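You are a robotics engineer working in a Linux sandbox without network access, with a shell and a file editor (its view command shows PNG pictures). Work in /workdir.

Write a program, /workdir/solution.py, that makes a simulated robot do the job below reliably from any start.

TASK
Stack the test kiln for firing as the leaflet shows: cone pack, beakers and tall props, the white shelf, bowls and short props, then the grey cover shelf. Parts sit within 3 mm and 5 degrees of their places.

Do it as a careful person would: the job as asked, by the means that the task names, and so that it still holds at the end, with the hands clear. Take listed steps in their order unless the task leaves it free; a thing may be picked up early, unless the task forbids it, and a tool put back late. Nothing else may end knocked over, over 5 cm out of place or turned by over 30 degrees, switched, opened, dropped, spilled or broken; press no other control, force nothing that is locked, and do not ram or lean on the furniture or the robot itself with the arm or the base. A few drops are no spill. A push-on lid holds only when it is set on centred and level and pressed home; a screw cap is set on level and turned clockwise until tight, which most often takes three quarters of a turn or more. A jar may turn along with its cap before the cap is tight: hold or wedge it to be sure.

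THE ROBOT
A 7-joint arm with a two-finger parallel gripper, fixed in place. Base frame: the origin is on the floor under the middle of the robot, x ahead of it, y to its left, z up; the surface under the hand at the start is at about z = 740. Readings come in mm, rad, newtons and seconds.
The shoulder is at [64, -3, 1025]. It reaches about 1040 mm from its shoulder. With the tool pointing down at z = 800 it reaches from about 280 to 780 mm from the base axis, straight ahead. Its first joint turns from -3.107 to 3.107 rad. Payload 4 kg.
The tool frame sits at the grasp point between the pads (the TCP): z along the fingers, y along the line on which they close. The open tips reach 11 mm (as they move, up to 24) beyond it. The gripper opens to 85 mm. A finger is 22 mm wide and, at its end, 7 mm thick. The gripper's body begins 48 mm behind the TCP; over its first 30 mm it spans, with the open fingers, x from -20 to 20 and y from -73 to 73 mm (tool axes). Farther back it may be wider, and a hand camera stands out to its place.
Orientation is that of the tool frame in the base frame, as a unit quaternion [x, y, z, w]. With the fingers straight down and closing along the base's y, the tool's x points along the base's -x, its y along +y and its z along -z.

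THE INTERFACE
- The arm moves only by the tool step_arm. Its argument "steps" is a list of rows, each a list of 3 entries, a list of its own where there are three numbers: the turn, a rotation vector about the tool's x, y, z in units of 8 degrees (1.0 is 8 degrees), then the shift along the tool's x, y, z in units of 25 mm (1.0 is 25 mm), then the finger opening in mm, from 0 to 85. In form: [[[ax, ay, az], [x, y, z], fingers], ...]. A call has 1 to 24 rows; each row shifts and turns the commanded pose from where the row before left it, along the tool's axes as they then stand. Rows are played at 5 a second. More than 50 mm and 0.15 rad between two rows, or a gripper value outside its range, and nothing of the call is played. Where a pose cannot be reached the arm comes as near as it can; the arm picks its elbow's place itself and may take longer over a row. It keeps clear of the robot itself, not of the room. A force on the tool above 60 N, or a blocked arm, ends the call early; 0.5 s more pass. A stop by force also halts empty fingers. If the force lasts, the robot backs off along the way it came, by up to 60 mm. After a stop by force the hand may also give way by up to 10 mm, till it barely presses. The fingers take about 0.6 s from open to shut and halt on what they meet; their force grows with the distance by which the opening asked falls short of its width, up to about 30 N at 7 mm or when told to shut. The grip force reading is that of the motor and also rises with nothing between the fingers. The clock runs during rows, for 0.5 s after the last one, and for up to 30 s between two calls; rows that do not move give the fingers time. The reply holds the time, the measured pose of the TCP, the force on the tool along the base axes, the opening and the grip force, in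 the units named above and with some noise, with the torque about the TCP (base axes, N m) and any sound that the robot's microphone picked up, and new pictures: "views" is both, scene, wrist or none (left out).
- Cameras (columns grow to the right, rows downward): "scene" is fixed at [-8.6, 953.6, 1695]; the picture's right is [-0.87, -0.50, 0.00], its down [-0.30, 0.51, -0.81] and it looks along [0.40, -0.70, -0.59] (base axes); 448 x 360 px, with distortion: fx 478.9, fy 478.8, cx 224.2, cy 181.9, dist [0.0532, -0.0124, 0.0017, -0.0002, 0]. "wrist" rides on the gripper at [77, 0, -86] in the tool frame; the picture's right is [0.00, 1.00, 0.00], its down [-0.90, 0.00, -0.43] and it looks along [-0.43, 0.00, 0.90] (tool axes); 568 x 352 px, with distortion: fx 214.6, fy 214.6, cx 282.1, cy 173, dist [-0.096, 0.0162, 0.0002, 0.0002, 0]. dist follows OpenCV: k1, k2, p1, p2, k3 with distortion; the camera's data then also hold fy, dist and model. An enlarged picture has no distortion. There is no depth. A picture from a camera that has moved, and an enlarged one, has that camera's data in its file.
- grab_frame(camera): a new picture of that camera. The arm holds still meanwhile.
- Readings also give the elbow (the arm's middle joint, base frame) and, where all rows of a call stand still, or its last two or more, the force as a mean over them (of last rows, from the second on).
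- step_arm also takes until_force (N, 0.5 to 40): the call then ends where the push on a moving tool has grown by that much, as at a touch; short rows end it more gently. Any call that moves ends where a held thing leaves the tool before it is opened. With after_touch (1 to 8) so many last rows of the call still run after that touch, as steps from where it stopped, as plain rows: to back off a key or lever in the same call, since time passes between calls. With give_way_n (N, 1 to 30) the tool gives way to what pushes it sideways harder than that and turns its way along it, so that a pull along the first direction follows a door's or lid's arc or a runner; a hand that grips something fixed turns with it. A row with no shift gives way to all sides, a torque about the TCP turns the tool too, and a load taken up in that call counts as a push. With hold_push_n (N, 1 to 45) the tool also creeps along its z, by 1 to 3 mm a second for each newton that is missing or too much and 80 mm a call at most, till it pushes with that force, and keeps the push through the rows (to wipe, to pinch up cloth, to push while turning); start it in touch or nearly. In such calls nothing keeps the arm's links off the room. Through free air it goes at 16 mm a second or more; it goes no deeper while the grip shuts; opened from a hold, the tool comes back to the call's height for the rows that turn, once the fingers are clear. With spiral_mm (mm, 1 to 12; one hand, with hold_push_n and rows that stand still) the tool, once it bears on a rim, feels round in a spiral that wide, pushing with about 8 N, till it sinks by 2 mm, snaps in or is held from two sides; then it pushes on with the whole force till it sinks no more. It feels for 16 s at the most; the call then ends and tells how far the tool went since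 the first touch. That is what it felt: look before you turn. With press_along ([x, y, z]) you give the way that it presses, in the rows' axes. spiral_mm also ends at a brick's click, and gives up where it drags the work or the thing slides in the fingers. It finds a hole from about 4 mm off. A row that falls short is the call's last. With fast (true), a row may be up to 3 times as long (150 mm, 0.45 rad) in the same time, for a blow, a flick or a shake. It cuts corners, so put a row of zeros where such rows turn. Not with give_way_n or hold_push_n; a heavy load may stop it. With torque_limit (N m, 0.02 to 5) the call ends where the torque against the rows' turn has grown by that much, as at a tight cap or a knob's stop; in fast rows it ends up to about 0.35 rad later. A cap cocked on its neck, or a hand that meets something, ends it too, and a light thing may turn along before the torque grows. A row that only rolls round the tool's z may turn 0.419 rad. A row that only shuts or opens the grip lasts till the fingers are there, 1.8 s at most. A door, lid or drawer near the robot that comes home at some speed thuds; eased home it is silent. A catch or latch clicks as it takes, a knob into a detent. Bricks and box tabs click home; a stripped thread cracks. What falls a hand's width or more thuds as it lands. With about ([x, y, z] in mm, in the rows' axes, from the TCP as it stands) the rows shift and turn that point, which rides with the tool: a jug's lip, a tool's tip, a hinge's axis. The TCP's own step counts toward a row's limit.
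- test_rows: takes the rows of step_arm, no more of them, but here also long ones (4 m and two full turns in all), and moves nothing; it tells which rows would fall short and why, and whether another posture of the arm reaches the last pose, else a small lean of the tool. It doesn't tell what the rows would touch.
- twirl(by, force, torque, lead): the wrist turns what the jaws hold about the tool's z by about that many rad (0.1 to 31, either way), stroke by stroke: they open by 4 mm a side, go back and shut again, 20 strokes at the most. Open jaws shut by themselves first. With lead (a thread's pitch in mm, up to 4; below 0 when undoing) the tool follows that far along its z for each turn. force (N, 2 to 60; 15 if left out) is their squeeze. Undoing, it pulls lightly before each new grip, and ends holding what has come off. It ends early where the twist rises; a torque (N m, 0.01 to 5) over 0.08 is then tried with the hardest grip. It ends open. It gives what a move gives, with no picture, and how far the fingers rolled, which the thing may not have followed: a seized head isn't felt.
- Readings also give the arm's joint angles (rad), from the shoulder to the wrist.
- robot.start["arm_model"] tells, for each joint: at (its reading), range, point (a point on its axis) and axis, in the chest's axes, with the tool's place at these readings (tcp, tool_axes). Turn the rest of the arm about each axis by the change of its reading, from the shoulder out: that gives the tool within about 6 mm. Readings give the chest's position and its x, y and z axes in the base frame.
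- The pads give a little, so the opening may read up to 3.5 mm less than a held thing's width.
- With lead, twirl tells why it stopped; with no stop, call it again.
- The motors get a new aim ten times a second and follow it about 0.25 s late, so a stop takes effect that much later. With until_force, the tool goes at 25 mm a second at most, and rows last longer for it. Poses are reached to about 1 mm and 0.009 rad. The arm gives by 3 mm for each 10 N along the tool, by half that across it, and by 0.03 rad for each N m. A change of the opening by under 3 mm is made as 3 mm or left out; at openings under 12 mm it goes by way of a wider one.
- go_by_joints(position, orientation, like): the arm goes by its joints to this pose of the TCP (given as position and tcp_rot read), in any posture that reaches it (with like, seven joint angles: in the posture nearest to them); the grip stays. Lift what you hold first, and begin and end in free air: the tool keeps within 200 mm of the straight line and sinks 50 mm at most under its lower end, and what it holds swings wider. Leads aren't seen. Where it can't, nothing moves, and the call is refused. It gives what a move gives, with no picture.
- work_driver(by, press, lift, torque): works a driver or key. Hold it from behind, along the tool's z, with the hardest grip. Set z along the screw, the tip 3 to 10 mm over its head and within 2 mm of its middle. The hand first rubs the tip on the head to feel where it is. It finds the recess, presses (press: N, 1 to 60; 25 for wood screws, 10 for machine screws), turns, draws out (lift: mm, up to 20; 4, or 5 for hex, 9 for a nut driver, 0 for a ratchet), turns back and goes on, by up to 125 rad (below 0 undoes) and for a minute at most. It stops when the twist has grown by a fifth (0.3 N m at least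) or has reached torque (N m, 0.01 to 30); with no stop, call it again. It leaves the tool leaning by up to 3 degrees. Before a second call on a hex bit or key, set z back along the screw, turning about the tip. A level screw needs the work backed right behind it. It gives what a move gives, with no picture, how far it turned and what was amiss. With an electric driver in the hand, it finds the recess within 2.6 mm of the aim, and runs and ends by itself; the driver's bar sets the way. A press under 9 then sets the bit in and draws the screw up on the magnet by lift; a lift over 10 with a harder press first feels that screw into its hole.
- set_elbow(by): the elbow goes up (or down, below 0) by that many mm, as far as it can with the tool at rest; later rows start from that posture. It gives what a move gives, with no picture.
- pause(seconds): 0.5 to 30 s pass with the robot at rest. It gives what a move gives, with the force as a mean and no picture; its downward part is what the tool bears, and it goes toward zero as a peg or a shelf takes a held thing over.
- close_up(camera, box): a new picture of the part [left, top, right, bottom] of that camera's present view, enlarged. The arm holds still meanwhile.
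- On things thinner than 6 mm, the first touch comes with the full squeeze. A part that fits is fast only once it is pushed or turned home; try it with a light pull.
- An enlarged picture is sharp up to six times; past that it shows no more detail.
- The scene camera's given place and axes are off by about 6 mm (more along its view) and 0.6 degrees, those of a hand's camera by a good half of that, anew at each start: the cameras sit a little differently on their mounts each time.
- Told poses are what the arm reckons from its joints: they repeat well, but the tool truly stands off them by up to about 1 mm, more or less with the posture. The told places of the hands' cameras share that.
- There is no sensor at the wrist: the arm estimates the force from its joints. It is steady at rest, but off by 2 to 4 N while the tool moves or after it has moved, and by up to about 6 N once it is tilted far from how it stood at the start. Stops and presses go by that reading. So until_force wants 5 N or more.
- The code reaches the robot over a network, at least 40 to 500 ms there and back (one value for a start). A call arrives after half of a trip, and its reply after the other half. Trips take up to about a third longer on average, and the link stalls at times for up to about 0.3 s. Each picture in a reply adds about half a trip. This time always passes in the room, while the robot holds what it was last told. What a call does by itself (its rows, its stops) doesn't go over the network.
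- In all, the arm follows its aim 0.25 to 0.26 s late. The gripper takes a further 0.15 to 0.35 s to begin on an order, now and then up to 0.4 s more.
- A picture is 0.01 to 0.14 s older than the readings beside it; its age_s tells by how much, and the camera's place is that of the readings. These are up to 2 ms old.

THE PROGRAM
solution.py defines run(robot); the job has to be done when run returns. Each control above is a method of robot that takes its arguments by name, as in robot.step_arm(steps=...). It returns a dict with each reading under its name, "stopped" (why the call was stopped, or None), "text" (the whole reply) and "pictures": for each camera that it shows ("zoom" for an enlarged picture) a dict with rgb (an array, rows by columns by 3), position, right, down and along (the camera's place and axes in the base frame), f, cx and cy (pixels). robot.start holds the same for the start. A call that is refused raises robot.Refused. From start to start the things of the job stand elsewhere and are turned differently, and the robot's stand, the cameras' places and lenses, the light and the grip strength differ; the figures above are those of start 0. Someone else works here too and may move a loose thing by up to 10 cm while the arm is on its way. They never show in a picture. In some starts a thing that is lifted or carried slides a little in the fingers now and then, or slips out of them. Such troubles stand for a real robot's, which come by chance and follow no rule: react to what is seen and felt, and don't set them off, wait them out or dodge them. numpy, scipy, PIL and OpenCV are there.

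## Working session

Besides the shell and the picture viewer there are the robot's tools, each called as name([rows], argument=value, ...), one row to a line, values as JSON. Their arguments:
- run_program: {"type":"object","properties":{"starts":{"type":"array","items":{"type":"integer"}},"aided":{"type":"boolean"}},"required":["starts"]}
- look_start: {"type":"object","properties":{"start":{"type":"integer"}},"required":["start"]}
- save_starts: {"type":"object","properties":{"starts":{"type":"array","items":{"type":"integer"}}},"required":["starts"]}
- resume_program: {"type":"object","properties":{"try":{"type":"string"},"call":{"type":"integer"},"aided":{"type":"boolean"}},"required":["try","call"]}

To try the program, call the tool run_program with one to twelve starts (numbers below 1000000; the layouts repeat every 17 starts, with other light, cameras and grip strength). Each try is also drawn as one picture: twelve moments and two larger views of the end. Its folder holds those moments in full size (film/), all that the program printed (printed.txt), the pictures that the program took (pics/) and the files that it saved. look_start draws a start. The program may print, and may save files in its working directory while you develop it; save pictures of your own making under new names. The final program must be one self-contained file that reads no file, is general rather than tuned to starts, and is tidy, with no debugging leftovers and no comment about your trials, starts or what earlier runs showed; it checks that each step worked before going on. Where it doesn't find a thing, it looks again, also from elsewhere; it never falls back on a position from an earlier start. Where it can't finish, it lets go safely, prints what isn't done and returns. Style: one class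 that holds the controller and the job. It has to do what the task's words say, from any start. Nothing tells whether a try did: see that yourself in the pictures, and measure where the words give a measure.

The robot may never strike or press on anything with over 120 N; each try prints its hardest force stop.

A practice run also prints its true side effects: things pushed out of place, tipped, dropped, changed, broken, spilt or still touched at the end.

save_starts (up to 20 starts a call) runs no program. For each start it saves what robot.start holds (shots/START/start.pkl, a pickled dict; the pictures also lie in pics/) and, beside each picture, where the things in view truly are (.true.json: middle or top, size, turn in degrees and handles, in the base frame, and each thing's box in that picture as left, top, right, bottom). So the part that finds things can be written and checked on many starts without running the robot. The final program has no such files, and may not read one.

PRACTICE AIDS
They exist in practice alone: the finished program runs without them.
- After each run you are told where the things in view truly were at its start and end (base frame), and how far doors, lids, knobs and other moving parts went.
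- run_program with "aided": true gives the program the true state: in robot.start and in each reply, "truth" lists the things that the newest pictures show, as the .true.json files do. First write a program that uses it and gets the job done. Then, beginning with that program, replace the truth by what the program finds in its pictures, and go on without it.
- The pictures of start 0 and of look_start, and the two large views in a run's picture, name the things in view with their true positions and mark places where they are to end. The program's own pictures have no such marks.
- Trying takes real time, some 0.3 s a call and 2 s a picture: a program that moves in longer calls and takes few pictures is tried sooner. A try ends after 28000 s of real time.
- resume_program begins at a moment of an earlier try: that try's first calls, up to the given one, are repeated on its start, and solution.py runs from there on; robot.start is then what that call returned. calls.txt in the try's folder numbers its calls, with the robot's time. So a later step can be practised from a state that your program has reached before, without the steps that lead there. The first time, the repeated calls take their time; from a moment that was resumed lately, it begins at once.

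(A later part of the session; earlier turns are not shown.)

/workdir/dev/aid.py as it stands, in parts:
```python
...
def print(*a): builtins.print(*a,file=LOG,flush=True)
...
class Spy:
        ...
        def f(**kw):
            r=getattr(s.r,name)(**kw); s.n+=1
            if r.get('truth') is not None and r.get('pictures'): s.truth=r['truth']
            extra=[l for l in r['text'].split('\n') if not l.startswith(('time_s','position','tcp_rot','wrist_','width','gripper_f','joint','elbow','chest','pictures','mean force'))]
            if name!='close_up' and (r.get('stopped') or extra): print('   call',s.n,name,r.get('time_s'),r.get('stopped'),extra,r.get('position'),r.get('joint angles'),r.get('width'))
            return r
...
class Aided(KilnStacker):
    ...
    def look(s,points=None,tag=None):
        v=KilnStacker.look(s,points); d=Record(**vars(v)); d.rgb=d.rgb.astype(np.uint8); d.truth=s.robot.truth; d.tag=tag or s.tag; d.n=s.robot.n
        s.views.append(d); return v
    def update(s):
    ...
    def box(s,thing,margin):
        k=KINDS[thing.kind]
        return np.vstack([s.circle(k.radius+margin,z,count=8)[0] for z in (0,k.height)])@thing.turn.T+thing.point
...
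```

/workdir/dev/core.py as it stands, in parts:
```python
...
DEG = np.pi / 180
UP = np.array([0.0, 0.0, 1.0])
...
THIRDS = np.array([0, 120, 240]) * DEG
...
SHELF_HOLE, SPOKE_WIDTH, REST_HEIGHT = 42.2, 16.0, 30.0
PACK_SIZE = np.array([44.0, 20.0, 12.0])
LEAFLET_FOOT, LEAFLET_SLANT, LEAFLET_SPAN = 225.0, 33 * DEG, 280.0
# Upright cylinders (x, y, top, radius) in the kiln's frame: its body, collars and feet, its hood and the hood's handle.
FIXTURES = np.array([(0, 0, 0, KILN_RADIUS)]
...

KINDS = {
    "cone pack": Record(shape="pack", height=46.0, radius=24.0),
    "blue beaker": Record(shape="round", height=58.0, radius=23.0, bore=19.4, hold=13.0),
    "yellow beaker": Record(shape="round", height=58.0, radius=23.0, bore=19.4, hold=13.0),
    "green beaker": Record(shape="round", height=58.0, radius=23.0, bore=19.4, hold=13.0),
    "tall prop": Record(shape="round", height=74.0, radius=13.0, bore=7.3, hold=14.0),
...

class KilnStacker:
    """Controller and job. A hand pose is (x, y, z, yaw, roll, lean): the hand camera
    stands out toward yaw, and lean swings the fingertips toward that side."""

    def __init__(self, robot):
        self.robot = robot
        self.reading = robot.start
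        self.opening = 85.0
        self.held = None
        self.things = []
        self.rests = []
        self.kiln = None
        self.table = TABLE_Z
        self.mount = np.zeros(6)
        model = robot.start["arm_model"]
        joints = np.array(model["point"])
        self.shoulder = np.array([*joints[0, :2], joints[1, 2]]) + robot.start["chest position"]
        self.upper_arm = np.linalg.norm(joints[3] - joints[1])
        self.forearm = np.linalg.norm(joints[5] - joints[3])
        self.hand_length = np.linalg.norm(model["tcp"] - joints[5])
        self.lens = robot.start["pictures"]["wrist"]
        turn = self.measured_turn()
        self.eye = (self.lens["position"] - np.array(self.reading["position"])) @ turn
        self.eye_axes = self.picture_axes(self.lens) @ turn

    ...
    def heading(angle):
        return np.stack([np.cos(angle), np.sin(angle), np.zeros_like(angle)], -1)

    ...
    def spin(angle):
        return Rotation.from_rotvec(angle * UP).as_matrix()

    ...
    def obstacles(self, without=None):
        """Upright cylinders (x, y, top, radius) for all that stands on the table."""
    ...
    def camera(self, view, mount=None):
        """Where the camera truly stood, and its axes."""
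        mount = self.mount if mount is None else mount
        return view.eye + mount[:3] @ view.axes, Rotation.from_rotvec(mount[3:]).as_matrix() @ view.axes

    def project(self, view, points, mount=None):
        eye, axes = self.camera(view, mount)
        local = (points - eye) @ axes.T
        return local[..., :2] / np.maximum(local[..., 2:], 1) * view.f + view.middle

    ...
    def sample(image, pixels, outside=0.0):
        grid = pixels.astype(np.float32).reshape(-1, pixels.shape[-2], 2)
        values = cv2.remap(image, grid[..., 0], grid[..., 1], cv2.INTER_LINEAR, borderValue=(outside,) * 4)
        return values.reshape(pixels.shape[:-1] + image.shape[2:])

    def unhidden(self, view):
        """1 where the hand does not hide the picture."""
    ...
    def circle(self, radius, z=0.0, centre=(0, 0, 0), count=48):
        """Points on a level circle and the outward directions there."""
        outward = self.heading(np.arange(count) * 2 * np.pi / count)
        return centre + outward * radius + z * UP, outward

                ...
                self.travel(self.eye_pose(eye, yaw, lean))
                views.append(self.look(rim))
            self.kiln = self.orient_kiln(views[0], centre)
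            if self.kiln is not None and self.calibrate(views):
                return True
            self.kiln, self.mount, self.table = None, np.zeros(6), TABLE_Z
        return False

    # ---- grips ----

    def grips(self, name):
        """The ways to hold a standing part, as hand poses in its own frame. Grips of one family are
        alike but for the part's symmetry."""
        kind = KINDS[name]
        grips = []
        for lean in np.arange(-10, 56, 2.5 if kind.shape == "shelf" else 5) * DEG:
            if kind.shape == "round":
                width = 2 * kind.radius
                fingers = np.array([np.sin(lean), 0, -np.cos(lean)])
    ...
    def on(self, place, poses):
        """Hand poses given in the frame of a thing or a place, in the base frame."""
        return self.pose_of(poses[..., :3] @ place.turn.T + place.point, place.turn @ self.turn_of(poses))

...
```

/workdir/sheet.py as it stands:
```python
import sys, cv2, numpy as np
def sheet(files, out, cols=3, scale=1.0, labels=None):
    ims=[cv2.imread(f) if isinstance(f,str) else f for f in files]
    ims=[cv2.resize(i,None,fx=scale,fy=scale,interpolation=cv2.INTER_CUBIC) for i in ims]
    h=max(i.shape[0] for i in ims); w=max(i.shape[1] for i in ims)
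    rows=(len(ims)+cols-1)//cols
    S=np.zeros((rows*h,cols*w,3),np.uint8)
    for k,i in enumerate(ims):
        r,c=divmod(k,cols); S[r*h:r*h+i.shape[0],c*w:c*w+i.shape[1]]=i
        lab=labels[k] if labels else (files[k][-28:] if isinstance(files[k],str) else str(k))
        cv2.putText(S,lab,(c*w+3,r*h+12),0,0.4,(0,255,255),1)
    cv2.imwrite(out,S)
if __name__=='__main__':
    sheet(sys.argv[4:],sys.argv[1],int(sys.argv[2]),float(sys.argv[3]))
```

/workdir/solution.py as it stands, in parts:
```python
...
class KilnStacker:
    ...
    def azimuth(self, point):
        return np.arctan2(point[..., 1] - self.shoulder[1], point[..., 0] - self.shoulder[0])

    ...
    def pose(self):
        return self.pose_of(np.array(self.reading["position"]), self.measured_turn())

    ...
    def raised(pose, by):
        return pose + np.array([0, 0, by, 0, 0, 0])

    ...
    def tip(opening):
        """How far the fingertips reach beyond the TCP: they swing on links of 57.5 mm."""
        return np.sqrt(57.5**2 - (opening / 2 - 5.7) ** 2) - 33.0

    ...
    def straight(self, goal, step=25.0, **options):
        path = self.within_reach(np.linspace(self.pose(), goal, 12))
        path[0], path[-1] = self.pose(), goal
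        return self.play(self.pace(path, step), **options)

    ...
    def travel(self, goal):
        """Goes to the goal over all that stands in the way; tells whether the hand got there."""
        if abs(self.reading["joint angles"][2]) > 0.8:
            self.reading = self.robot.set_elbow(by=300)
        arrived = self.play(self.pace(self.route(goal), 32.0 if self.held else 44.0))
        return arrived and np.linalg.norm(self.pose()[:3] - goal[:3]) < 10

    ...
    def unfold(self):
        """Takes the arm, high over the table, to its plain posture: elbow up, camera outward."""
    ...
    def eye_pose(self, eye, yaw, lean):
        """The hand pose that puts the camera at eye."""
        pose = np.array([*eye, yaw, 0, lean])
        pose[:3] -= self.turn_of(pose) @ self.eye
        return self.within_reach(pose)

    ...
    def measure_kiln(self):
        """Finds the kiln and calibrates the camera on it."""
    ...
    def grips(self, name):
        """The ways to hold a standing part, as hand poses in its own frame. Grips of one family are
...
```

View /workdir/v/a.png

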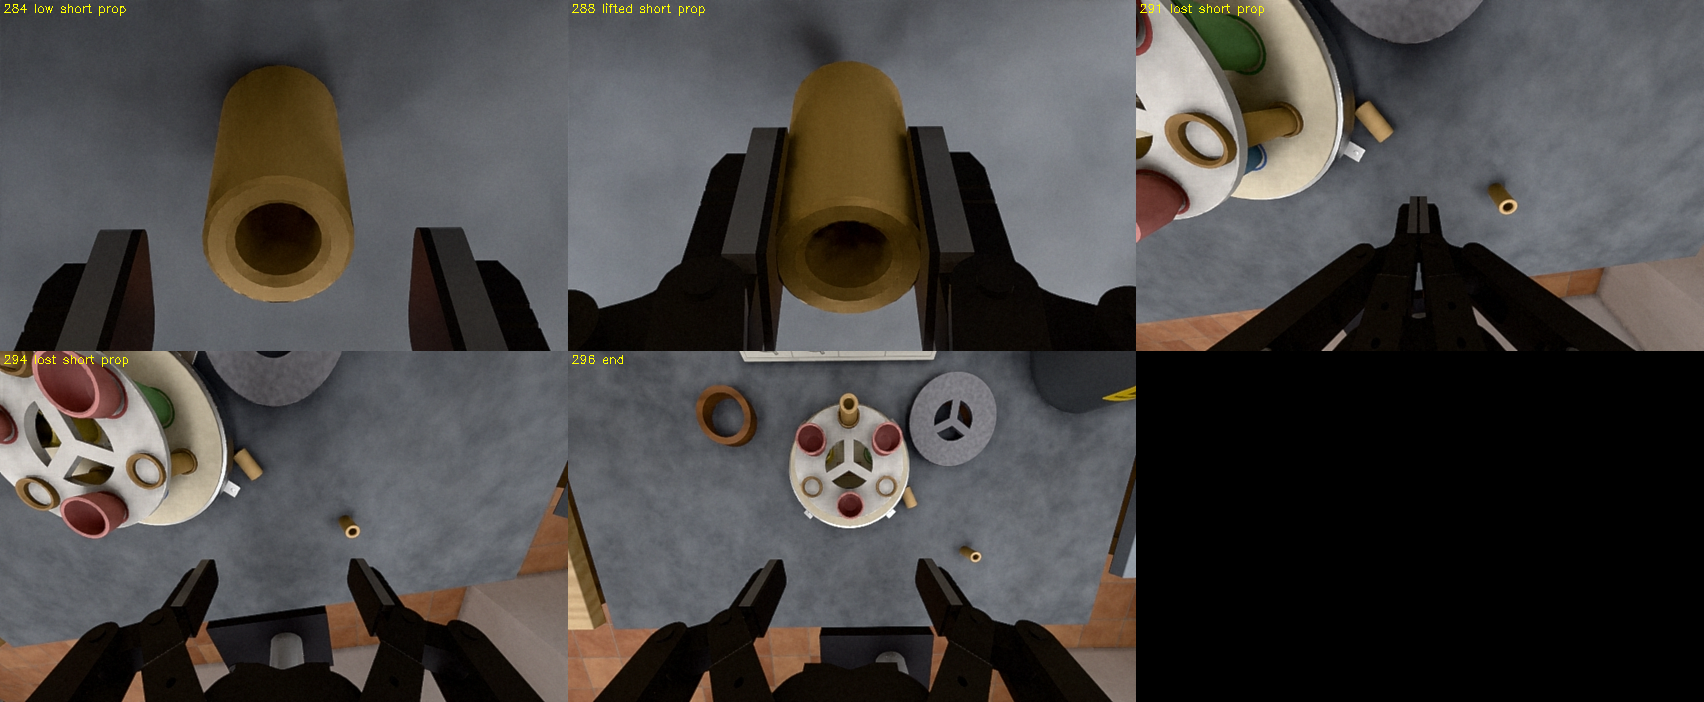

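```bash
cd /workdir && cat > dev/off.py <<'E'
import sys,glob,pickle,time
sys.path.insert(0,'/workdir'); sys.path.insert(0,'/workdir/dev')
from sheet import sheet
exec(open('/workdir/dev/core.py').read())
np.set_printoptions(precision=2,suppress=True,linewidth=200)
NAMES={'tall kiln prop':'tall prop','short kiln prop':'short prop','white kiln shelf':'white shelf','grey cover shelf':'grey shelf','small pink bowl':'bowl'}
RUNS=['006','007']+['012_start%d/'%k for k in (1,2,3,7,13,16)]
def load(run):
    L=pickle.load(open(glob.glob(f'/workdir/runs/{run}'+('' if run.endswith('/') else '*/')+'log.pkl')[0],'rb'))
    a=KilnStacker(Record(start=L['start'])); a.mount=L['mount']; a.kiln=L['kiln']; a.table=a.kiln.point[2]-60
    return a,L['views']
def fl(v):
    w=Record(**vars(v)); w.rgb=v.rgb.astype(np.float32); return w
def truth(a,v):
    out=[]
    for t in v.truth:
        n=NAMES.get(t['name'],t['name'])
        if n in KINDS: out.append(Record(kind=n,point=np.array([*t['centre'][:2],t['foot_top_z'][0]+7*('shelf' in n)]),turn=a.spin((t['yaw']+90*('shelf' in n))*DEG),tilt=t['tilt'],done=False))
    return out
E
cat > dev/c1.py <<'E'
exec(open('/workdir/dev/off.py').read())
W=900; im=np.full((W,W*2,3),255,np.uint8)
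col={'cone pack':(0,0,160),'blue beaker':(255,0,0),'yellow beaker':(0,200,220),'green beaker':(0,160,0),'tall prop':(0,120,255),'short prop':(0,120,255),'bowl':(200,0,255),'white shelf':(180,180,180),'grey shelf':(60,60,60),'table':(0,0,0),'kiln':(255,200,0)}
def chroma(c):
    l=np.log(c+6); return np.stack([l[...,0]-l[...,1],(l[...,0]+l[...,1])/2-l[...,2]],-1)
for run in RUNS:
    a,V=load(run); S=[fl(v) for v in V if v.tag=='survey']; D={}
    for v in S:
        m=a.unhidden(v)
        P=a.circle(230,0,a.kiln.point-[100,0,60],200)[0]; px=a.project(v,P[None]); ok=a.sample(m,px)[0]>.9; tab=np.median(a.sample(v.rgb,px)[0][ok],0)
        D.setdefault('table',[]).append(a.sample(v.rgb,px)[0][ok])
        px=a.project(v,a.circle(110,0,a.kiln.point)[0][None]); ok=a.sample(m,px)[0]>.9; D.setdefault('kiln',[]).append(a.sample(v.rgb,px)[0][ok])
        for t in truth(a,v):
            k=KINDS[t.kind]
            if k.shape=='round': P=np.vstack([a.circle(k.radius*.6,z,t.point,8)[0] for z in np.linspace(10,k.height-2,4)]+[a.circle((k.radius+k.bore)/2,k.height,t.point,12)[0]])
            elif k.shape=='pack': P=np.array([(x,y,12) for x in (-19,-6,6,19) for y in (-7,7)])@t.turn.T+t.point
            else: P=a.circle(52,9,t.point,20)[0]
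            px=a.project(v,P[None]); ok=a.sample(m,px)[0]>.9; D.setdefault(t.kind,[]).append(a.sample(v.rgb,px)[0][ok])
    D={k:np.vstack(x) for k,x in D.items()}; t0=np.median(chroma(D['table']),0); 
    print(run,'table',np.median(D['table'],0),t0,'kiln',np.median(D['kiln'],0),np.median(chroma(D['kiln']),0), 'white',np.median(D['white shelf'],0),'grey',np.median(D['grey shelf'],0))
    k0=np.median(chroma(D['kiln']),0)
    o=[]
    for k,x in D.items():
        c=chroma(x)-t0
        for p in c[::max(1,len(c)//60)]: cv2.circle(im,(int(W/2+p[0]*300),int(W*.65-p[1]*230)),1,col[k],-1)
        for p in (chroma(x)-k0+[0.05,0.25])[::max(1,len(c)//60)]: cv2.circle(im,(int(W*1.5+p[0]*300),int(W*.65-p[1]*230)),1,col[k],-1)
        h=np.degrees(np.arctan2(c[:,1],c[:,0])); o.append(f"{k[:6]} {np.percentile(h,[15,50,85]).round()} {np.percentile(np.hypot(*c.T),[15,50])}")
    print('   ',' | '.join(x for x in o if x[:4] in('cone','yell','tall','bowl','kiln')))
cv2.imwrite('/workdir/v/a.png',im)
E
python3 dev/c1.py
```

```text
006 table [91.18 95.75 99.34] [-0.05 -0.07] kiln [198.88 190.12 165.7 ] [0.04 0.15] white [195.48 186.28 181.84] grey [111.93 113.14 118.59]
    kiln [66. 67. 68.] [0.24 0.24] | tall p [65. 68. 72.] [0.49 0.71] | bowl [32. 34. 35.] [0.42 0.7 ] | yellow [77. 81. 82.] [0.68 1.29] | cone p [47. 53. 55.] [0.28 0.62]
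007 table [123.01 117.23 109.13] [0.04 0.07] kiln [237.88 214.   176.  ] [0.11 0.25] white [216.23 199.74 181.25] grey [144.33 134.52 128.91]
    kiln [69. 70. 71.] [0.17 0.19] | tall p [67. 72. 77.] [0.43 0.73] | bowl [32. 36. 47.] [0.33 0.62] | yellow [79. 81. 84.] [0.54 1.36] | cone p [48. 52. 53.] [0.37 0.53]
012_start1/ table [97.48 93.27 87.07] [0.05 0.12] kiln [212.96 193.02 155.52] [0.09 0.26] white [212.08 200.31 180.45] grey [122.88 116.97 111.98]
    kiln [70. 71. 72.] [0.14 0.14] | tall p [67. 71. 76.] [0.41 0.68] | bowl [26. 35. 44.] [0.33 0.68] | yellow [80. 83. 84.] [0.64 1.53] | cone p [49. 52. 57.] [0.31 0.69]
012_start2/ table [101.12 102.37 102.09] [-0.01 -0.01] kiln [217.14 201.45 170.9 ] [0.07 0.2 ] white [214.81 206.   196.07] grey [126.75 123.06 124.55]
    kiln [67. 69. 71.] [0.22 0.23] | tall p [66. 68. 74.] [0.48 0.62] | bowl [33. 35. 39.] [0.43 0.71] | yellow [78. 81. 83.] [0.68 1.28] | cone p [48. 54. 58.] [0.21 0.64]
012_start3/ table [ 98.43 102.05 106.  ] [-0.04 -0.07] kiln [212.27 202.8  177.36] [0.04 0.15] white [216.73 213.75 208.38] grey [120.16 121.1  126.26]
    kiln [67. 68. 69.] [0.23 0.24] | tall p [66. 69. 73.] [0.48 0.76] | bowl [33. 34. 37.] [0.41 0.79] | yellow [77. 82. 83.] [0.65 1.41] | cone p [51. 53. 55.] [0.59 0.84]
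012_start7/ table [93.14 95.12 94.67] [-0.02 -0.03] kiln [201.27 188.23 160.83] [0.06 0.19] white [200.58 194.5  185.5 ] grey [113.29 112.44 114.92]
    kiln [66. 68. 70.] [0.23 0.24] | tall p [66. 68. 73.] [0.48 0.68] | bowl [32. 34. 38.] [0.41 0.74] | yellow [78. 82. 83.] [0.68 1.3 ] | cone p [50. 60. 69.] [0.22 0.25]
012_start13/ table [83.59 84.4  87.43] [-0.01 -0.05] kiln [189.61 177.88 153.94] [0.06 0.17] white [175.17 166.97 163.33] grey [101.49 100.1  104.53]
    kiln [71. 72. 73.] [0.22 0.23] | tall p [68. 71. 75.] [0.49 0.77] | bowl [33. 35. 37.] [0.4  0.82] | yellow [78. 81. 84.] [0.63 1.41] | cone p [51. 54. 58.] [0.41 0.85]
012_start16/ table [92.08 95.12 98.44] [-0.04 -0.07] kiln [204.35 193.11 168.98] [0.06 0.16] white [191.97 189.35 185.29] grey [112.92 113.18 118.7 ]
    kiln [67. 68. 68.] [0.24 0.25] | tall p [65. 68. 74.] [0.5  0.73] | bowl [32. 33. 35.] [0.38 0.77] | yellow [78. 81. 83.] [0.63 1.38] | cone p [47. 51. 55.] [0.34 0.75]
```

View /workdir/v/a.png

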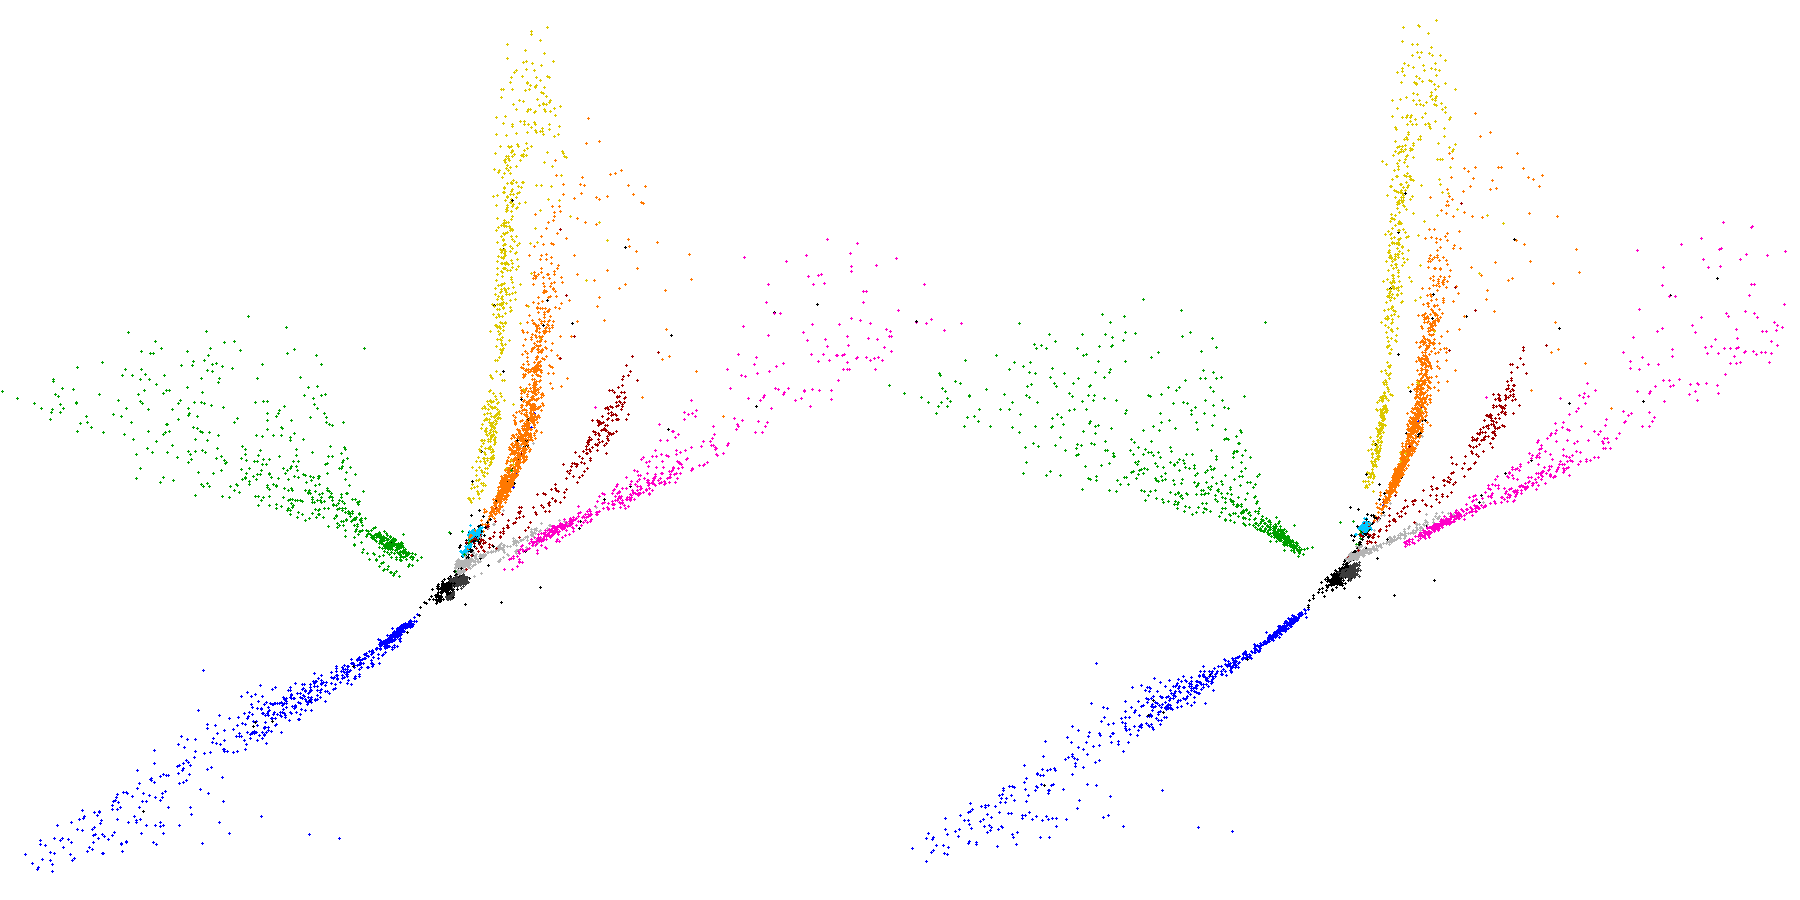

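```bash
cd /workdir && python3 - <<'E'
s=open('dev/core.py').read()
a=s.index("KINDS = {"); b=s.index("class KilnStacker")
s=s[:a]+'''# A profile is a list of (radius, height). Hues are in degrees, against the table's grey.
BEAKER = dict(shape="round", height=58.0, radius=23.0, hold=13.0,
              profile=[(15, 0), (20.5, 9), (23, 21), (23, 58), (19.4, 58)])
PROP = dict(shape="round", radius=13.0, hold=14.0, hues=(60, 78))
SHELF = dict(shape="shelf", height=9.0, radius=95.0, hues=None)
KINDS = {
    "cone pack": Record(shape="pack", height=46.0, radius=24.0, hues=(43, 61)),
    "blue beaker": Record(hues=(195, 255), **BEAKER),
    "yellow beaker": Record(hues=(76, 100), **BEAKER),
    "green beaker": Record(hues=(105, 180), **BEAKER),
    "tall prop": Record(height=74.0, profile=[(7.3, 1.5), (13, 1.5), (13, 72.5), (7.3, 72.5)], **PROP),
    "white shelf": Record(**SHELF),
    "bowl": Record(shape="round", height=32.0, radius=23.0, hold=10.0, hues=(15, 46),
                   profile=[(13, 0), (23, 16), (23, 32), (19.4, 32)]),
    "short prop": Record(height=50.0, profile=[(7.3, 1.5), (13, 1.5), (13, 48.5), (7.3, 48.5)], **PROP),
    "grey shelf": Record(**SHELF),
}


'''+s[b:]
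s=s.replace('''        self.mount = np.zeros(6)
        model =''','''        self.mount = np.zeros(6)
        self.cast = np.zeros(2)
        self.models = {name: self.edge_model(kind) for name, kind in KINDS.items()}
        model =''')
s=s.replace("    # ---- grips ----\n",open('/dev/stdin').read() if 0 else "    #SEE\n    # ---- grips ----\n")
open('dev/core.py','w').write(s)
E
cat > dev/see.py <<'E'
    # ---- the parts' shapes ----

    @staticmethod
    def loft(rings, painted):
        """Points on the edges of the surface through these closed rings. Each row holds the point, the way along
        the edge, the normals on its two sides, whether it is a crease and whether it has the part's colour."""
        rings = np.array(rings, float)
        ahead = np.roll(rings, -1, axis=1)
        normals = np.cross(ahead[1:] - rings[:-1], rings[1:] - ahead[:-1])
        normals /= np.linalg.norm(normals, axis=-1, keepdims=True)
        rows = []
        for i, j in np.ndindex(len(rings) - 2, rings.shape[1]):
            edges = [(ahead[i + 1, j], normals[i, j], True)]
            if i + 3 < len(rings):
                edges.append((rings[i + 2, j], normals[i + 1, j - 1], False))
            for end, beside, level in edges:
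                start, normal = rings[i + 1, j], normals[i + 1, j]
                count, bend = int(np.ceil(np.linalg.norm(end - start) / 4.2)), beside @ normal
                crease = bend < 0.75 or (level and bend > 0.9999)
                rows += [[*(start + (end - start) * (k + 0.5) / count), *((end - start) / count), *beside, *normal, crease, painted]
                         for k in range(count)]
        return np.array(rows)

    def edge_model(self, kind):
        def solid(rings, painted=True):
            first, last = ((ring + ring.mean(0)) / 2 for ring in (rings[0], rings[-1]))
            return self.loft([first, *rings, last], painted)

        if kind.shape == "round":
            return solid([self.circle(radius * 1.002, z, count=36)[0] for radius, z in kind.profile])
        if kind.shape == "pack":
            base = np.array([(1, 1, 0), (-1, 1, 0), (-1, -1, 0), (1, -1, 0)]) * PACK_SIZE / 2
            corners = self.heading(THIRDS - np.pi / 2)
            cones = [solid([corners * radius + (x, 0, z) for radius, z in CONE_PROFILE], False) for x in CONE_PLACES]
            return np.vstack([solid([base + 0.5 * UP, base + (PACK_SIZE[2] - 0.5) * UP]), *cones])
        edge = np.arcsin(SPOKE_WIDTH / 2 / SHELF_HOLE)
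        window = np.vstack([SHELF_HOLE * self.heading(np.linspace(120 * DEG - edge, edge, 16)),
                            SPOKE_WIDTH / np.sqrt(3) * self.heading(60 * DEG)])
        wider = 2 * window - window.mean(0)
        top = kind.height * UP
        parts = [self.loft(np.array([wider, window, window + top, wider + top]) @ self.spin(a).T, False) for a in THIRDS]
        return np.vstack([solid([self.circle(kind.radius, z, count=72)[0] for z in (0, kind.height)], False), *parts])

    # ---- seeing the parts ----

    @staticmethod
    def chroma(rgb):
        red, green, blue = np.moveaxis(np.log(rgb + 6), -1, 0)
        return np.stack([red - green, (red + green) / 2 - blue], -1)

    def develop(self, view):
        """Adds to a picture what the search for parts works on."""
        smooth = cv2.GaussianBlur(view.rgb, (0, 0), np.clip(view.f / 400, 0.5, 1.3))
        tint = (self.chroma(smooth) - self.cast).astype(np.float32)
        view.tone, view.clear = np.log(smooth + 12), self.unhidden(view)
        view.hue = np.degrees(np.arctan2(tint[..., 1], tint[..., 0])) % 360
        view.vivid = np.clip((np.linalg.norm(tint, axis=-1) - 0.2) / 0.15, 0, 1)
        return view

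    @staticmethod
    def colour(view, name):
        """How much each pixel has the colour of this kind of part."""
        if KINDS[name].hues is None:
            return 1 - view.vivid
        low, high = KINDS[name].hues
        return view.vivid * np.clip(np.minimum(view.hue - low, high - view.hue) / 4 + 0.6, 0, 1)

    def in_sight(self, points, eye, posts):
        """Whether none of the upright cylinders stands between these points and the camera above them."""
        rays, offsets = (eye - points)[:, None], posts[:, :2] - points[:, None, :2]
        below = (posts[:, 2] - 2 - points[:, 2:]) / np.maximum(rays[..., 2], 1)
        nearest = np.clip((offsets * rays[..., :2]).sum(-1) / ((rays[..., :2] ** 2).sum(-1) + 1e-6), 0, np.clip(below, 0, 1))
        return ~((below > 0) & (np.linalg.norm(offsets - nearest[..., None] * rays[..., :2], axis=-1) < posts[:, 3])).any(1)

    def contour(self, thing, view, posts):
        """The thing's edges that the camera sees: points in the base frame, the way across them in the picture,
        their lengths as seen, and the pixels to a millimetre."""
        model, eye = self.models[thing.kind], self.camera(view)[0]
        sight = (eye - thing.point) @ thing.turn - model[:, :3]
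        front, back = ((model[:, k:k + 3] * sight).sum(1) > 0 for k in (6, 9))
        model = model[(front != back) | (front & (model[:, 12] > 0))]
        points = model[:, :3] @ thing.turn.T + thing.point
        along = self.project(view, points + model[:, 3:6] @ thing.turn.T) - self.project(view, points)
        length = np.linalg.norm(along, axis=1) + 1e-6
        scale = view.f / max((thing.point - eye) @ view.axes[2], 40)
        return Record(points=points, across=along[:, ::-1] * [1, -1] / length[:, None], painted=model[:, 13] > 0, scale=scale,
                      weight=np.minimum(length / scale, 5) * self.in_sight(points, eye, posts), whole=np.minimum(length / scale, 5).sum())

    def likeness(self, thing, views, posts, shifts=np.zeros((1, 3)), slack=1.3):
        """For each shift of the thing, the share of its contour that shows as an edge of its colour, and how many
        whole views of it that share rests on."""
        found, seen = np.zeros(len(shifts)), np.zeros(len(shifts))
        for view in views:
            edges = self.contour(thing, view, posts)
            pixels = self.project(view, edges.points + shifts[:, None])
            weight = edges.weight * self.sample(view.clear, pixels) / edges.whole
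            if not weight.any():
                continue
            step, colour = edges.across * max(1.2, slack * edges.scale), self.colour(view, thing.kind)
            contrast = np.linalg.norm(self.sample(view.tone, pixels + step) - self.sample(view.tone, pixels - step), axis=-1)
            painted = np.maximum(self.sample(colour, pixels + step), self.sample(colour, pixels - step))
            found += (weight * np.minimum(contrast / 0.3, 1) * np.where(edges.painted, painted, 1)).sum(1)
            seen += weight.sum(1)
        return found / (seen + 0.05), seen

    @staticmethod
    def shifted(thing, twist, pivot):
        turn = Rotation.from_rotvec(twist[3:]).as_matrix()
        return Record(kind=thing.kind, point=pivot + turn @ (thing.point - pivot) + twist[:3], turn=turn @ thing.turn)

    def refine(self, thing, views, posts, freedom, pivot=None, prior=None):
        """Fits the thing's contour to the edges in the pictures. Each row of freedom is a way in which it may
        differ from its pose so far: a shift and a turn about the pivot, as large as is to be expected."""
        pivot = thing.point if pivot is None else pivot
        amounts = np.zeros(len(freedom)) if prior is None else prior
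        fitted = self.shifted(thing, amounts @ freedom, pivot)
        for reach in (3.0, 2.0, 1.2, 0.8):
            slopes, gaps, weights = [], [], []
            for view in views:
                edges = self.contour(fitted, view, posts)
                span = max(1.6, reach * edges.scale)
                offsets = np.linspace(-span, span, 25)
                pixels = self.project(view, edges.points)
                lines = pixels[:, None] + offsets[:, None] * edges.across[:, None]
                step = edges.across[:, None] * 0.8
                contrast = np.linalg.norm(self.sample(view.tone, lines + step) - self.sample(view.tone, lines - step), axis=-1)
                best = (contrast * (1 - 0.6 * (offsets / span) ** 2)).argmax(1)[:, None]
                peak = np.maximum(contrast - 0.7 * np.take_along_axis(contrast, best, 1), 1e-9)
                peak *= abs(offsets - offsets[best]) < 2
                moves = freedom[:, None, :3] + np.cross(freedom[:, None, 3:], edges.points - pivot)
                slope = ((self.project(view, edges.points + 0.01 * moves) - pixels) * edges.across).sum(-1).T * 100
                blur = np.hypot(0.5, 0.15 * edges.scale)
                slopes.append(slope / blur)
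                gaps.append((peak * offsets).sum(1) / peak.sum(1) / blur)
                weights.append(edges.weight / 12 * self.sample(view.clear, lines).min(1) * np.clip(contrast.max(1) / 0.15 - 0.2, 0, 1))
            slopes, gaps, weights = np.vstack(slopes), np.concatenate(gaps), np.concatenate(weights)
            change = np.zeros(len(freedom))
            for _ in range(5):
                trust = weights / (1 + ((gaps - slopes @ change) / (1.2 * reach)) ** 2)
                change = np.linalg.solve(slopes.T * trust @ slopes + np.eye(len(freedom)), slopes.T * trust @ gaps - amounts)
            amounts = amounts + change
            fitted = self.shifted(thing, amounts @ freedom, pivot)
        return fitted

E
cat > dev/build.sh <<'E'
#!/bin/bash
cd /workdir
python3 - <<'P'
s=open('dev/core.py').read().replace("    #SEE\n",open('dev/see.py').read())
import os
if os.path.exists('dev/job.py'): s+=open('dev/job.py').read()
open('dev/all.py','w').write(s)
P
E
chmod +x dev/build.sh
python3 - <<'E'
s=open('/workdir/dev/core.py').read()
s=s.replace("PACK_SIZE = np.array([44.0, 20.0, 12.0])\n","PACK_SIZE = np.array([44.0, 20.0, 12.0])\nCONE_PLACES, CONE_PROFILE = (-13, 0, 13), [(4.8, 12), (1.5, 46)]\n")
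open('/workdir/dev/core.py','w').write(s)
s=open('/workdir/dev/off.py').read()
s=s.replace("dev/core.py","dev/all.py").replace("    return a,L['views']","""    v=fl(L['views'][0]); P=np.vstack([a.circle(r,-60,a.kiln.point)[0] for r in (170,200,230)])[None]; px=a.project(v,P); ok=a.sample(a.unhidden(v),px)[0]>.9
    a.cast=np.median(a.chroma(a.sample(v.rgb,px)[0][ok]),0)
    return a,L['views']""")
s+='''
def draw(a,v,things,scale=1.5,col=(0,255,0),im=None):
    if im is None: im=cv2.resize(v.rgb[...,::-1].astype(np.uint8),None,fx=scale,fy=scale,interpolation=cv2.INTER_CUBIC)
    for t in things:
        e=a.contour(t,v,a.obstacles(getattr(t,'orig',t))); px=a.project(v,e.points); c=a.sample(a.unhidden(v),px[None])[0]
        for p,w,k in zip(px,e.weight,c):
            if w>0 and k>.5: cv2.circle(im,tuple(np.rint(((p+.5)*scale-.5)*8).astype(int)),6,col,-1,cv2.LINE_AA,3)
    return im
'''
open('/workdir/dev/off.py','w').write(s)
E
dev/build.sh; cat > dev/c2.py <<'E'
exec(open('/workdir/dev/off.py').read())
a,V=load('012_start2/'); ims=[];lab=[]; got=set()
for v in V:
    tag,_,kind=v.tag.partition(' ')
    if tag in('low',) and kind not in got and kind not in('yellow beaker','green beaker') or (tag=='near' and kind in('bowl','blue beaker') and v.tag not in got):
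        got.add(kind if tag=='low' else v.tag); v=a.develop(fl(v)); T=[t for t in truth(a,v) if t.kind==kind]; t=min(T,key=lambda t:np.linalg.norm(t.point-v.tcp))
        fr=np.diag([3,3,.01,1e-4,1e-4,.1]); f=a.refine(t,[v],a.obstacles(),fr)
        print(v.tag,f.point-t.point,a.likeness(t,[v],a.obstacles()),a.likeness(f,[v],a.obstacles()))
        ims.append(draw(a,v,[f],1.15)); lab.append(v.tag)
sheet(ims,'/workdir/v/a.png',3,1,lab)
E
python3 dev/c2.py
```

```text
low cone pack [ 0.17 -0.43 -0.  ] (array([0.69]), array([1.])) (array([0.71]), array([1.]))
near blue beaker [ 0.43 -1.11 -0.  ] (array([0.77]), array([1.])) (array([0.85]), array([1.]))
low blue beaker [ 0.49 -0.92 -0.  ] (array([0.76]), array([1.])) (array([0.84]), array([1.]))
low tall prop [ 0.59 -0.83  0.  ] (array([0.86]), array([1.])) (array([0.93]), array([1.]))
low white shelf [ 0.13 -0.92 -0.  ] (array([0.88]), array([0.43])) (array([0.88]), array([0.42]))
near bowl [ 0.53 -1.35 -0.  ] (array([0.84]), array([1.])) (array([0.94]), array([1.]))
low bowl [ 0.37 -1.37  0.  ] (array([0.79]), array([1.])) (array([0.94]), array([1.]))
low short prop [ 0.18 -0.98 -0.  ] (array([0.92]), array([1.])) (array([0.93]), array([1.]))
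low grey shelf [ 0.48 -0.65 -0.  ] (array([0.83]), array([0.5])) (array([0.84]), array([0.5]))
```

View /workdir/v/a.png

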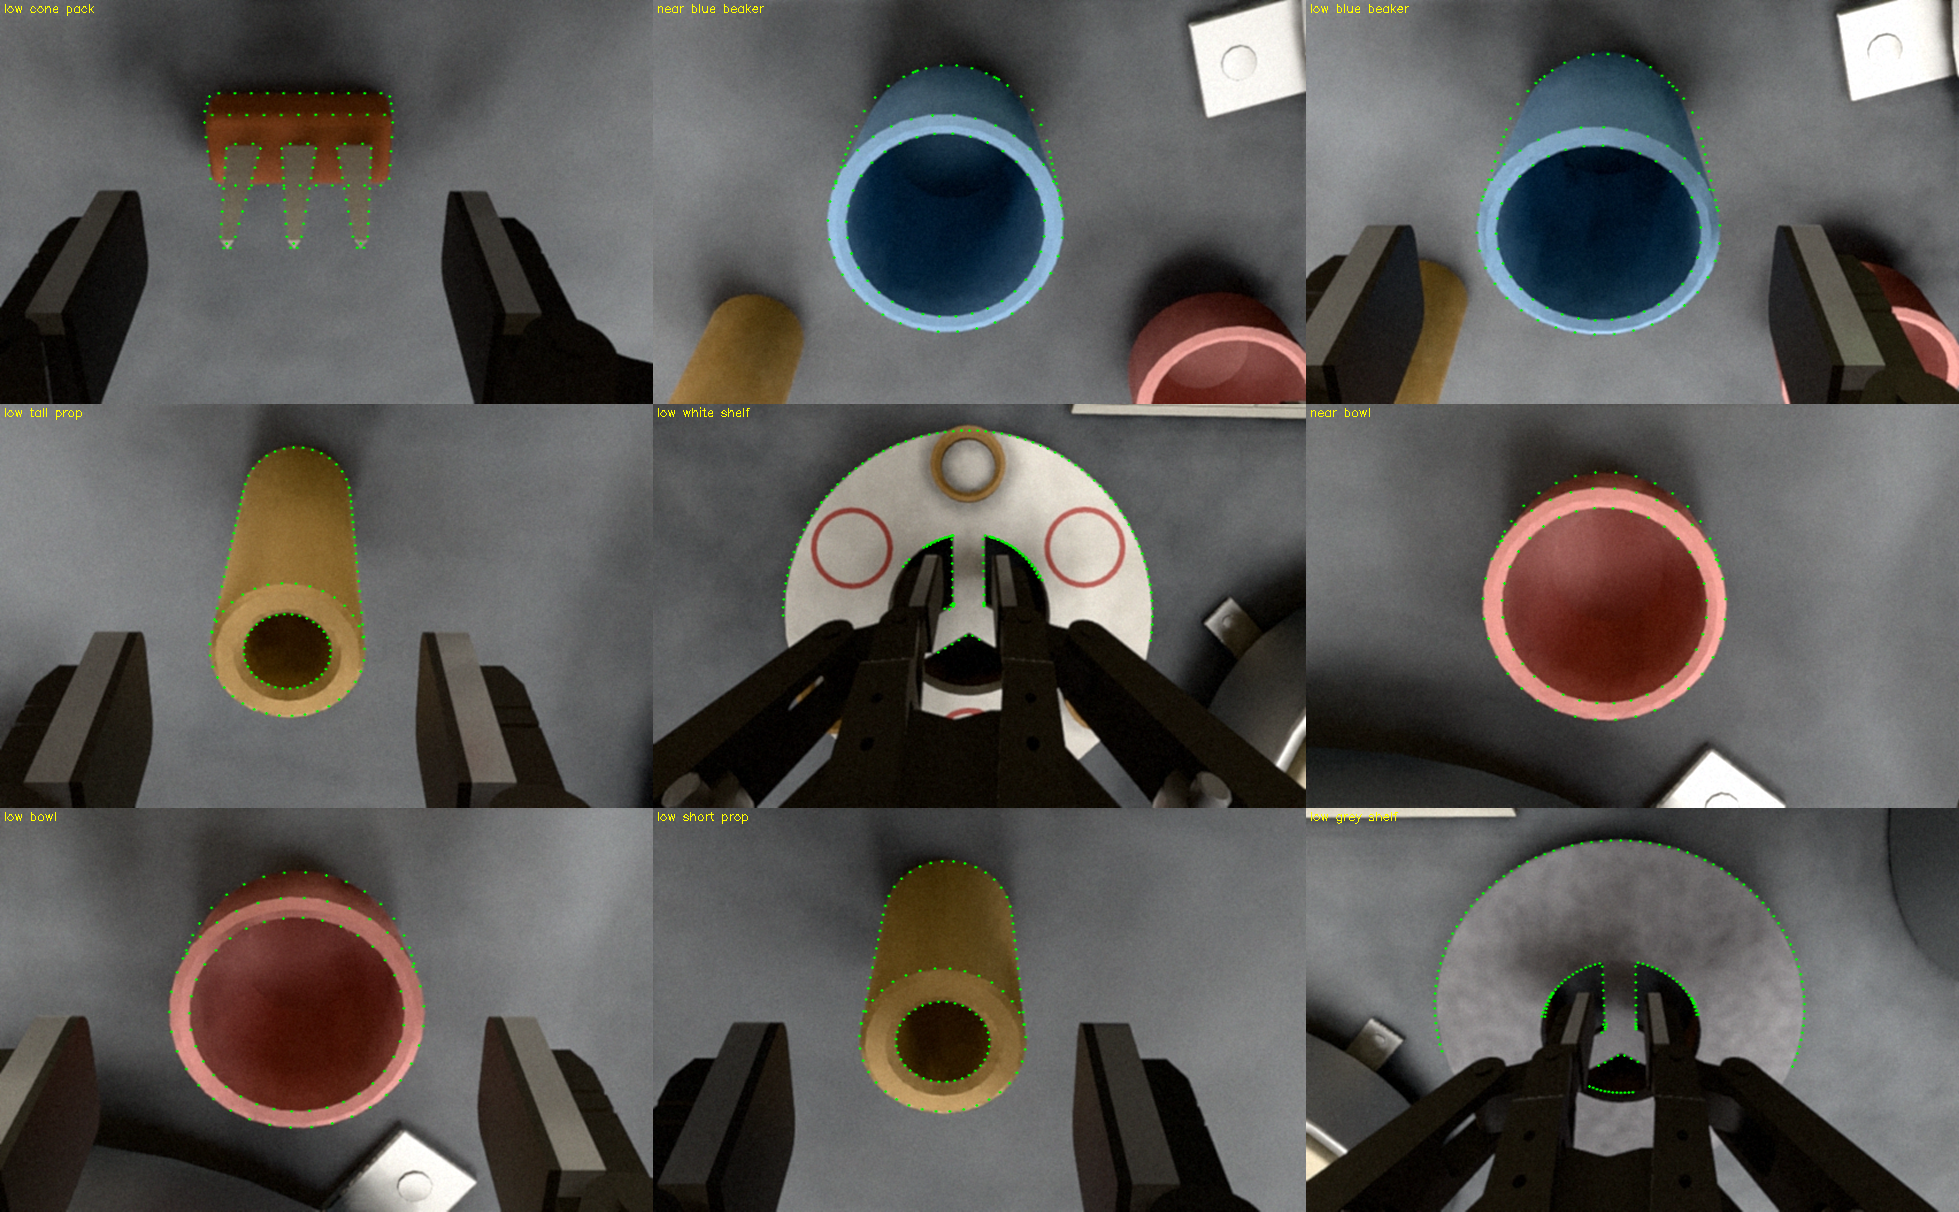

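```bash
cd /workdir && cat > dev/e7.py <<'E'
def run(robot):
    s=Aided(Spy(robot)); s.unfold(); print(s.measure_kiln(),s.kiln.point); K=s.kiln
    s.travel(s.eye_pose(K.point+[-110,-250,330],0,14*DEG)); s.look(); s.update()
    s.travel(s.eye_pose(K.point+[-110,250,330],0,14*DEG)); s.look(); s.update()
    spot=Record(point=np.array([330.,-60,s.table]),turn=np.eye(3))
    for name in ('blue beaker','bowl','short prop','cone pack'):
        t=min([t for t in s.things if t.kind==name],key=lambda t:t.point[0]); k=KINDS[name]
        g=[g for g in s.grips(name) if abs(g.pose[5]+10*DEG)<.01]
        # hold it shallowly, leaning, so that the camera sees it from the side
        lean=-35*DEG; yaw=s.azimuth(t.point) if k.shape=='round' else Rotation.from_matrix(t.turn).as_rotvec()[2]-np.pi/2
        f=np.sin(lean)*s.heading(np.float64(yaw))-np.cos(lean)*UP
        z=k.height-6 if k.shape=='round' else 12
        p=np.array([*(t.point+z*UP-f*(s.tip(44)-6)),yaw,0,lean])
        s.opening=85.; s.travel(s.raised(p,60)); s.look(s.box(t,8),tag='side '+name); s.straight(p,8); s.look(s.box(t,8),tag='side '+name); s.straight(s.raised(p,60),8)
    pickle.dump(dict(views=s.views,mount=s.mount,kiln=s.kiln,start={k:v for k,v in robot.start.items()}),open('log.pkl','wb'))
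E
cat dev/all.py dev/aid.py dev/e7.py > solution.py; sed -i "s/lean=-35\*DEG/lean=-30*DEG/; s/('blue beaker','bowl','short prop','cone pack')/('blue beaker','bowl')/" solution.py
```

```text
(no output)
```

run_program(starts=[0], aided=true)

```text
start 0: the program ran to its end; ended at 60 s after 32 calls; force stops 0; side effects: none; picture: runs/013_start0/film.png
truly, at the start (base frame, mm): tall kiln prop middle [477.0, 63.0, 777.0], turned -116.0 degrees; tall kiln prop middle [389.0, 96.0, 777.0], turned 32.0 degrees; tall kiln prop middle [556.0, 294.0, 777.0], turned 29.0 degrees; short kiln prop middle [460.0, -246.0, 765.0], turned 52.0 degrees; short kiln prop middle [565.0, -323.0, 765.0], turned 157.0 degrees; short kiln prop middle [795.0, -144.0, 765.0], turned -11.0 degrees; white kiln shelf middle [761.0, 224.0, 774.0], turned -95.0 degrees; grey cover shelf middle [765.0, -345.0, 771.0], turned -90.0 degrees; blue beaker middle [380.0, 188.0, 769.0], turned -5.0 degrees; small pink bowl middle [534.0, -239.0, 756.0], turned 86.0 degrees; green beaker middle [436.0, -103.0, 769.0], turned 58.0 degrees; small pink bowl middle [417.0, -435.0, 756.0], turned 83.0 degrees; yellow beaker middle [618.0, 171.0, 769.0], turned 167.0 degrees; small pink bowl middle [535.0, -467.0, 756.0], turned -162.0 degrees; cone pack middle [381.0, -277.0, 763.0], turned 100.0 degrees
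truly, at the end (base frame, mm): tall kiln prop middle [477.0, 63.0, 777.0], turned -116.0 degrees; tall kiln prop middle [389.0, 96.0, 777.0], turned 32.0 degrees; tall kiln prop middle [556.0, 294.0, 777.0], turned 29.0 degrees; short kiln prop middle [460.0, -246.0, 765.0], turned 52.0 degrees; short kiln prop middle [565.0, -323.0, 765.0], turned 157.0 degrees; short kiln prop middle [795.0, -144.0, 765.0], turned -11.0 degrees; white kiln shelf middle [761.0, 224.0, 774.0], turned -95.0 degrees; grey cover shelf middle [765.0, -345.0, 771.0], turned -90.0 degrees; blue beaker middle [380.0, 188.0, 769.0], turned -5.0 degrees; small pink bowl middle [534.0, -239.0, 756.0], turned 86.0 degrees; green beaker middle [436.0, -103.0, 769.0], turned 58.0 degrees; small pink bowl middle [417.0, -435.0, 756.0], turned 83.0 degrees; yellow beaker middle [618.0, 171.0, 769.0], turned 167.0 degrees; small pink bowl middle [535.0, -467.0, 756.0], turned -162.0 degrees; cone pack middle [381.0, -277.0, 763.0], turned 100.0 degrees; shelf rest middle [765.0, -345.0, 755.0], turned -90.0 degrees
```

```bash
cd /workdir && cat > dev/c3.py <<'E'
exec(open('/workdir/dev/off.py').read())
a,V=load('013'); ims=[];lab=[]
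for v in V:
    tag,_,kind=v.tag.partition(' ')
    if tag=='side':
        v=a.develop(fl(v)); T=[t for t in truth(a,v) if t.kind==kind]; t=min(T,key=lambda t:np.linalg.norm(t.point-v.tcp))
        f=a.refine(t,[v],a.obstacles(),np.diag([3,3,.01,1e-4,1e-4,.1]))
        ims.append(draw(a,v,[f],1.6)); lab.append(v.tag)
sheet(ims,'/workdir/v/a.png',2,1,lab)
E
python3 dev/c3.py
```

```text
(no output)
```

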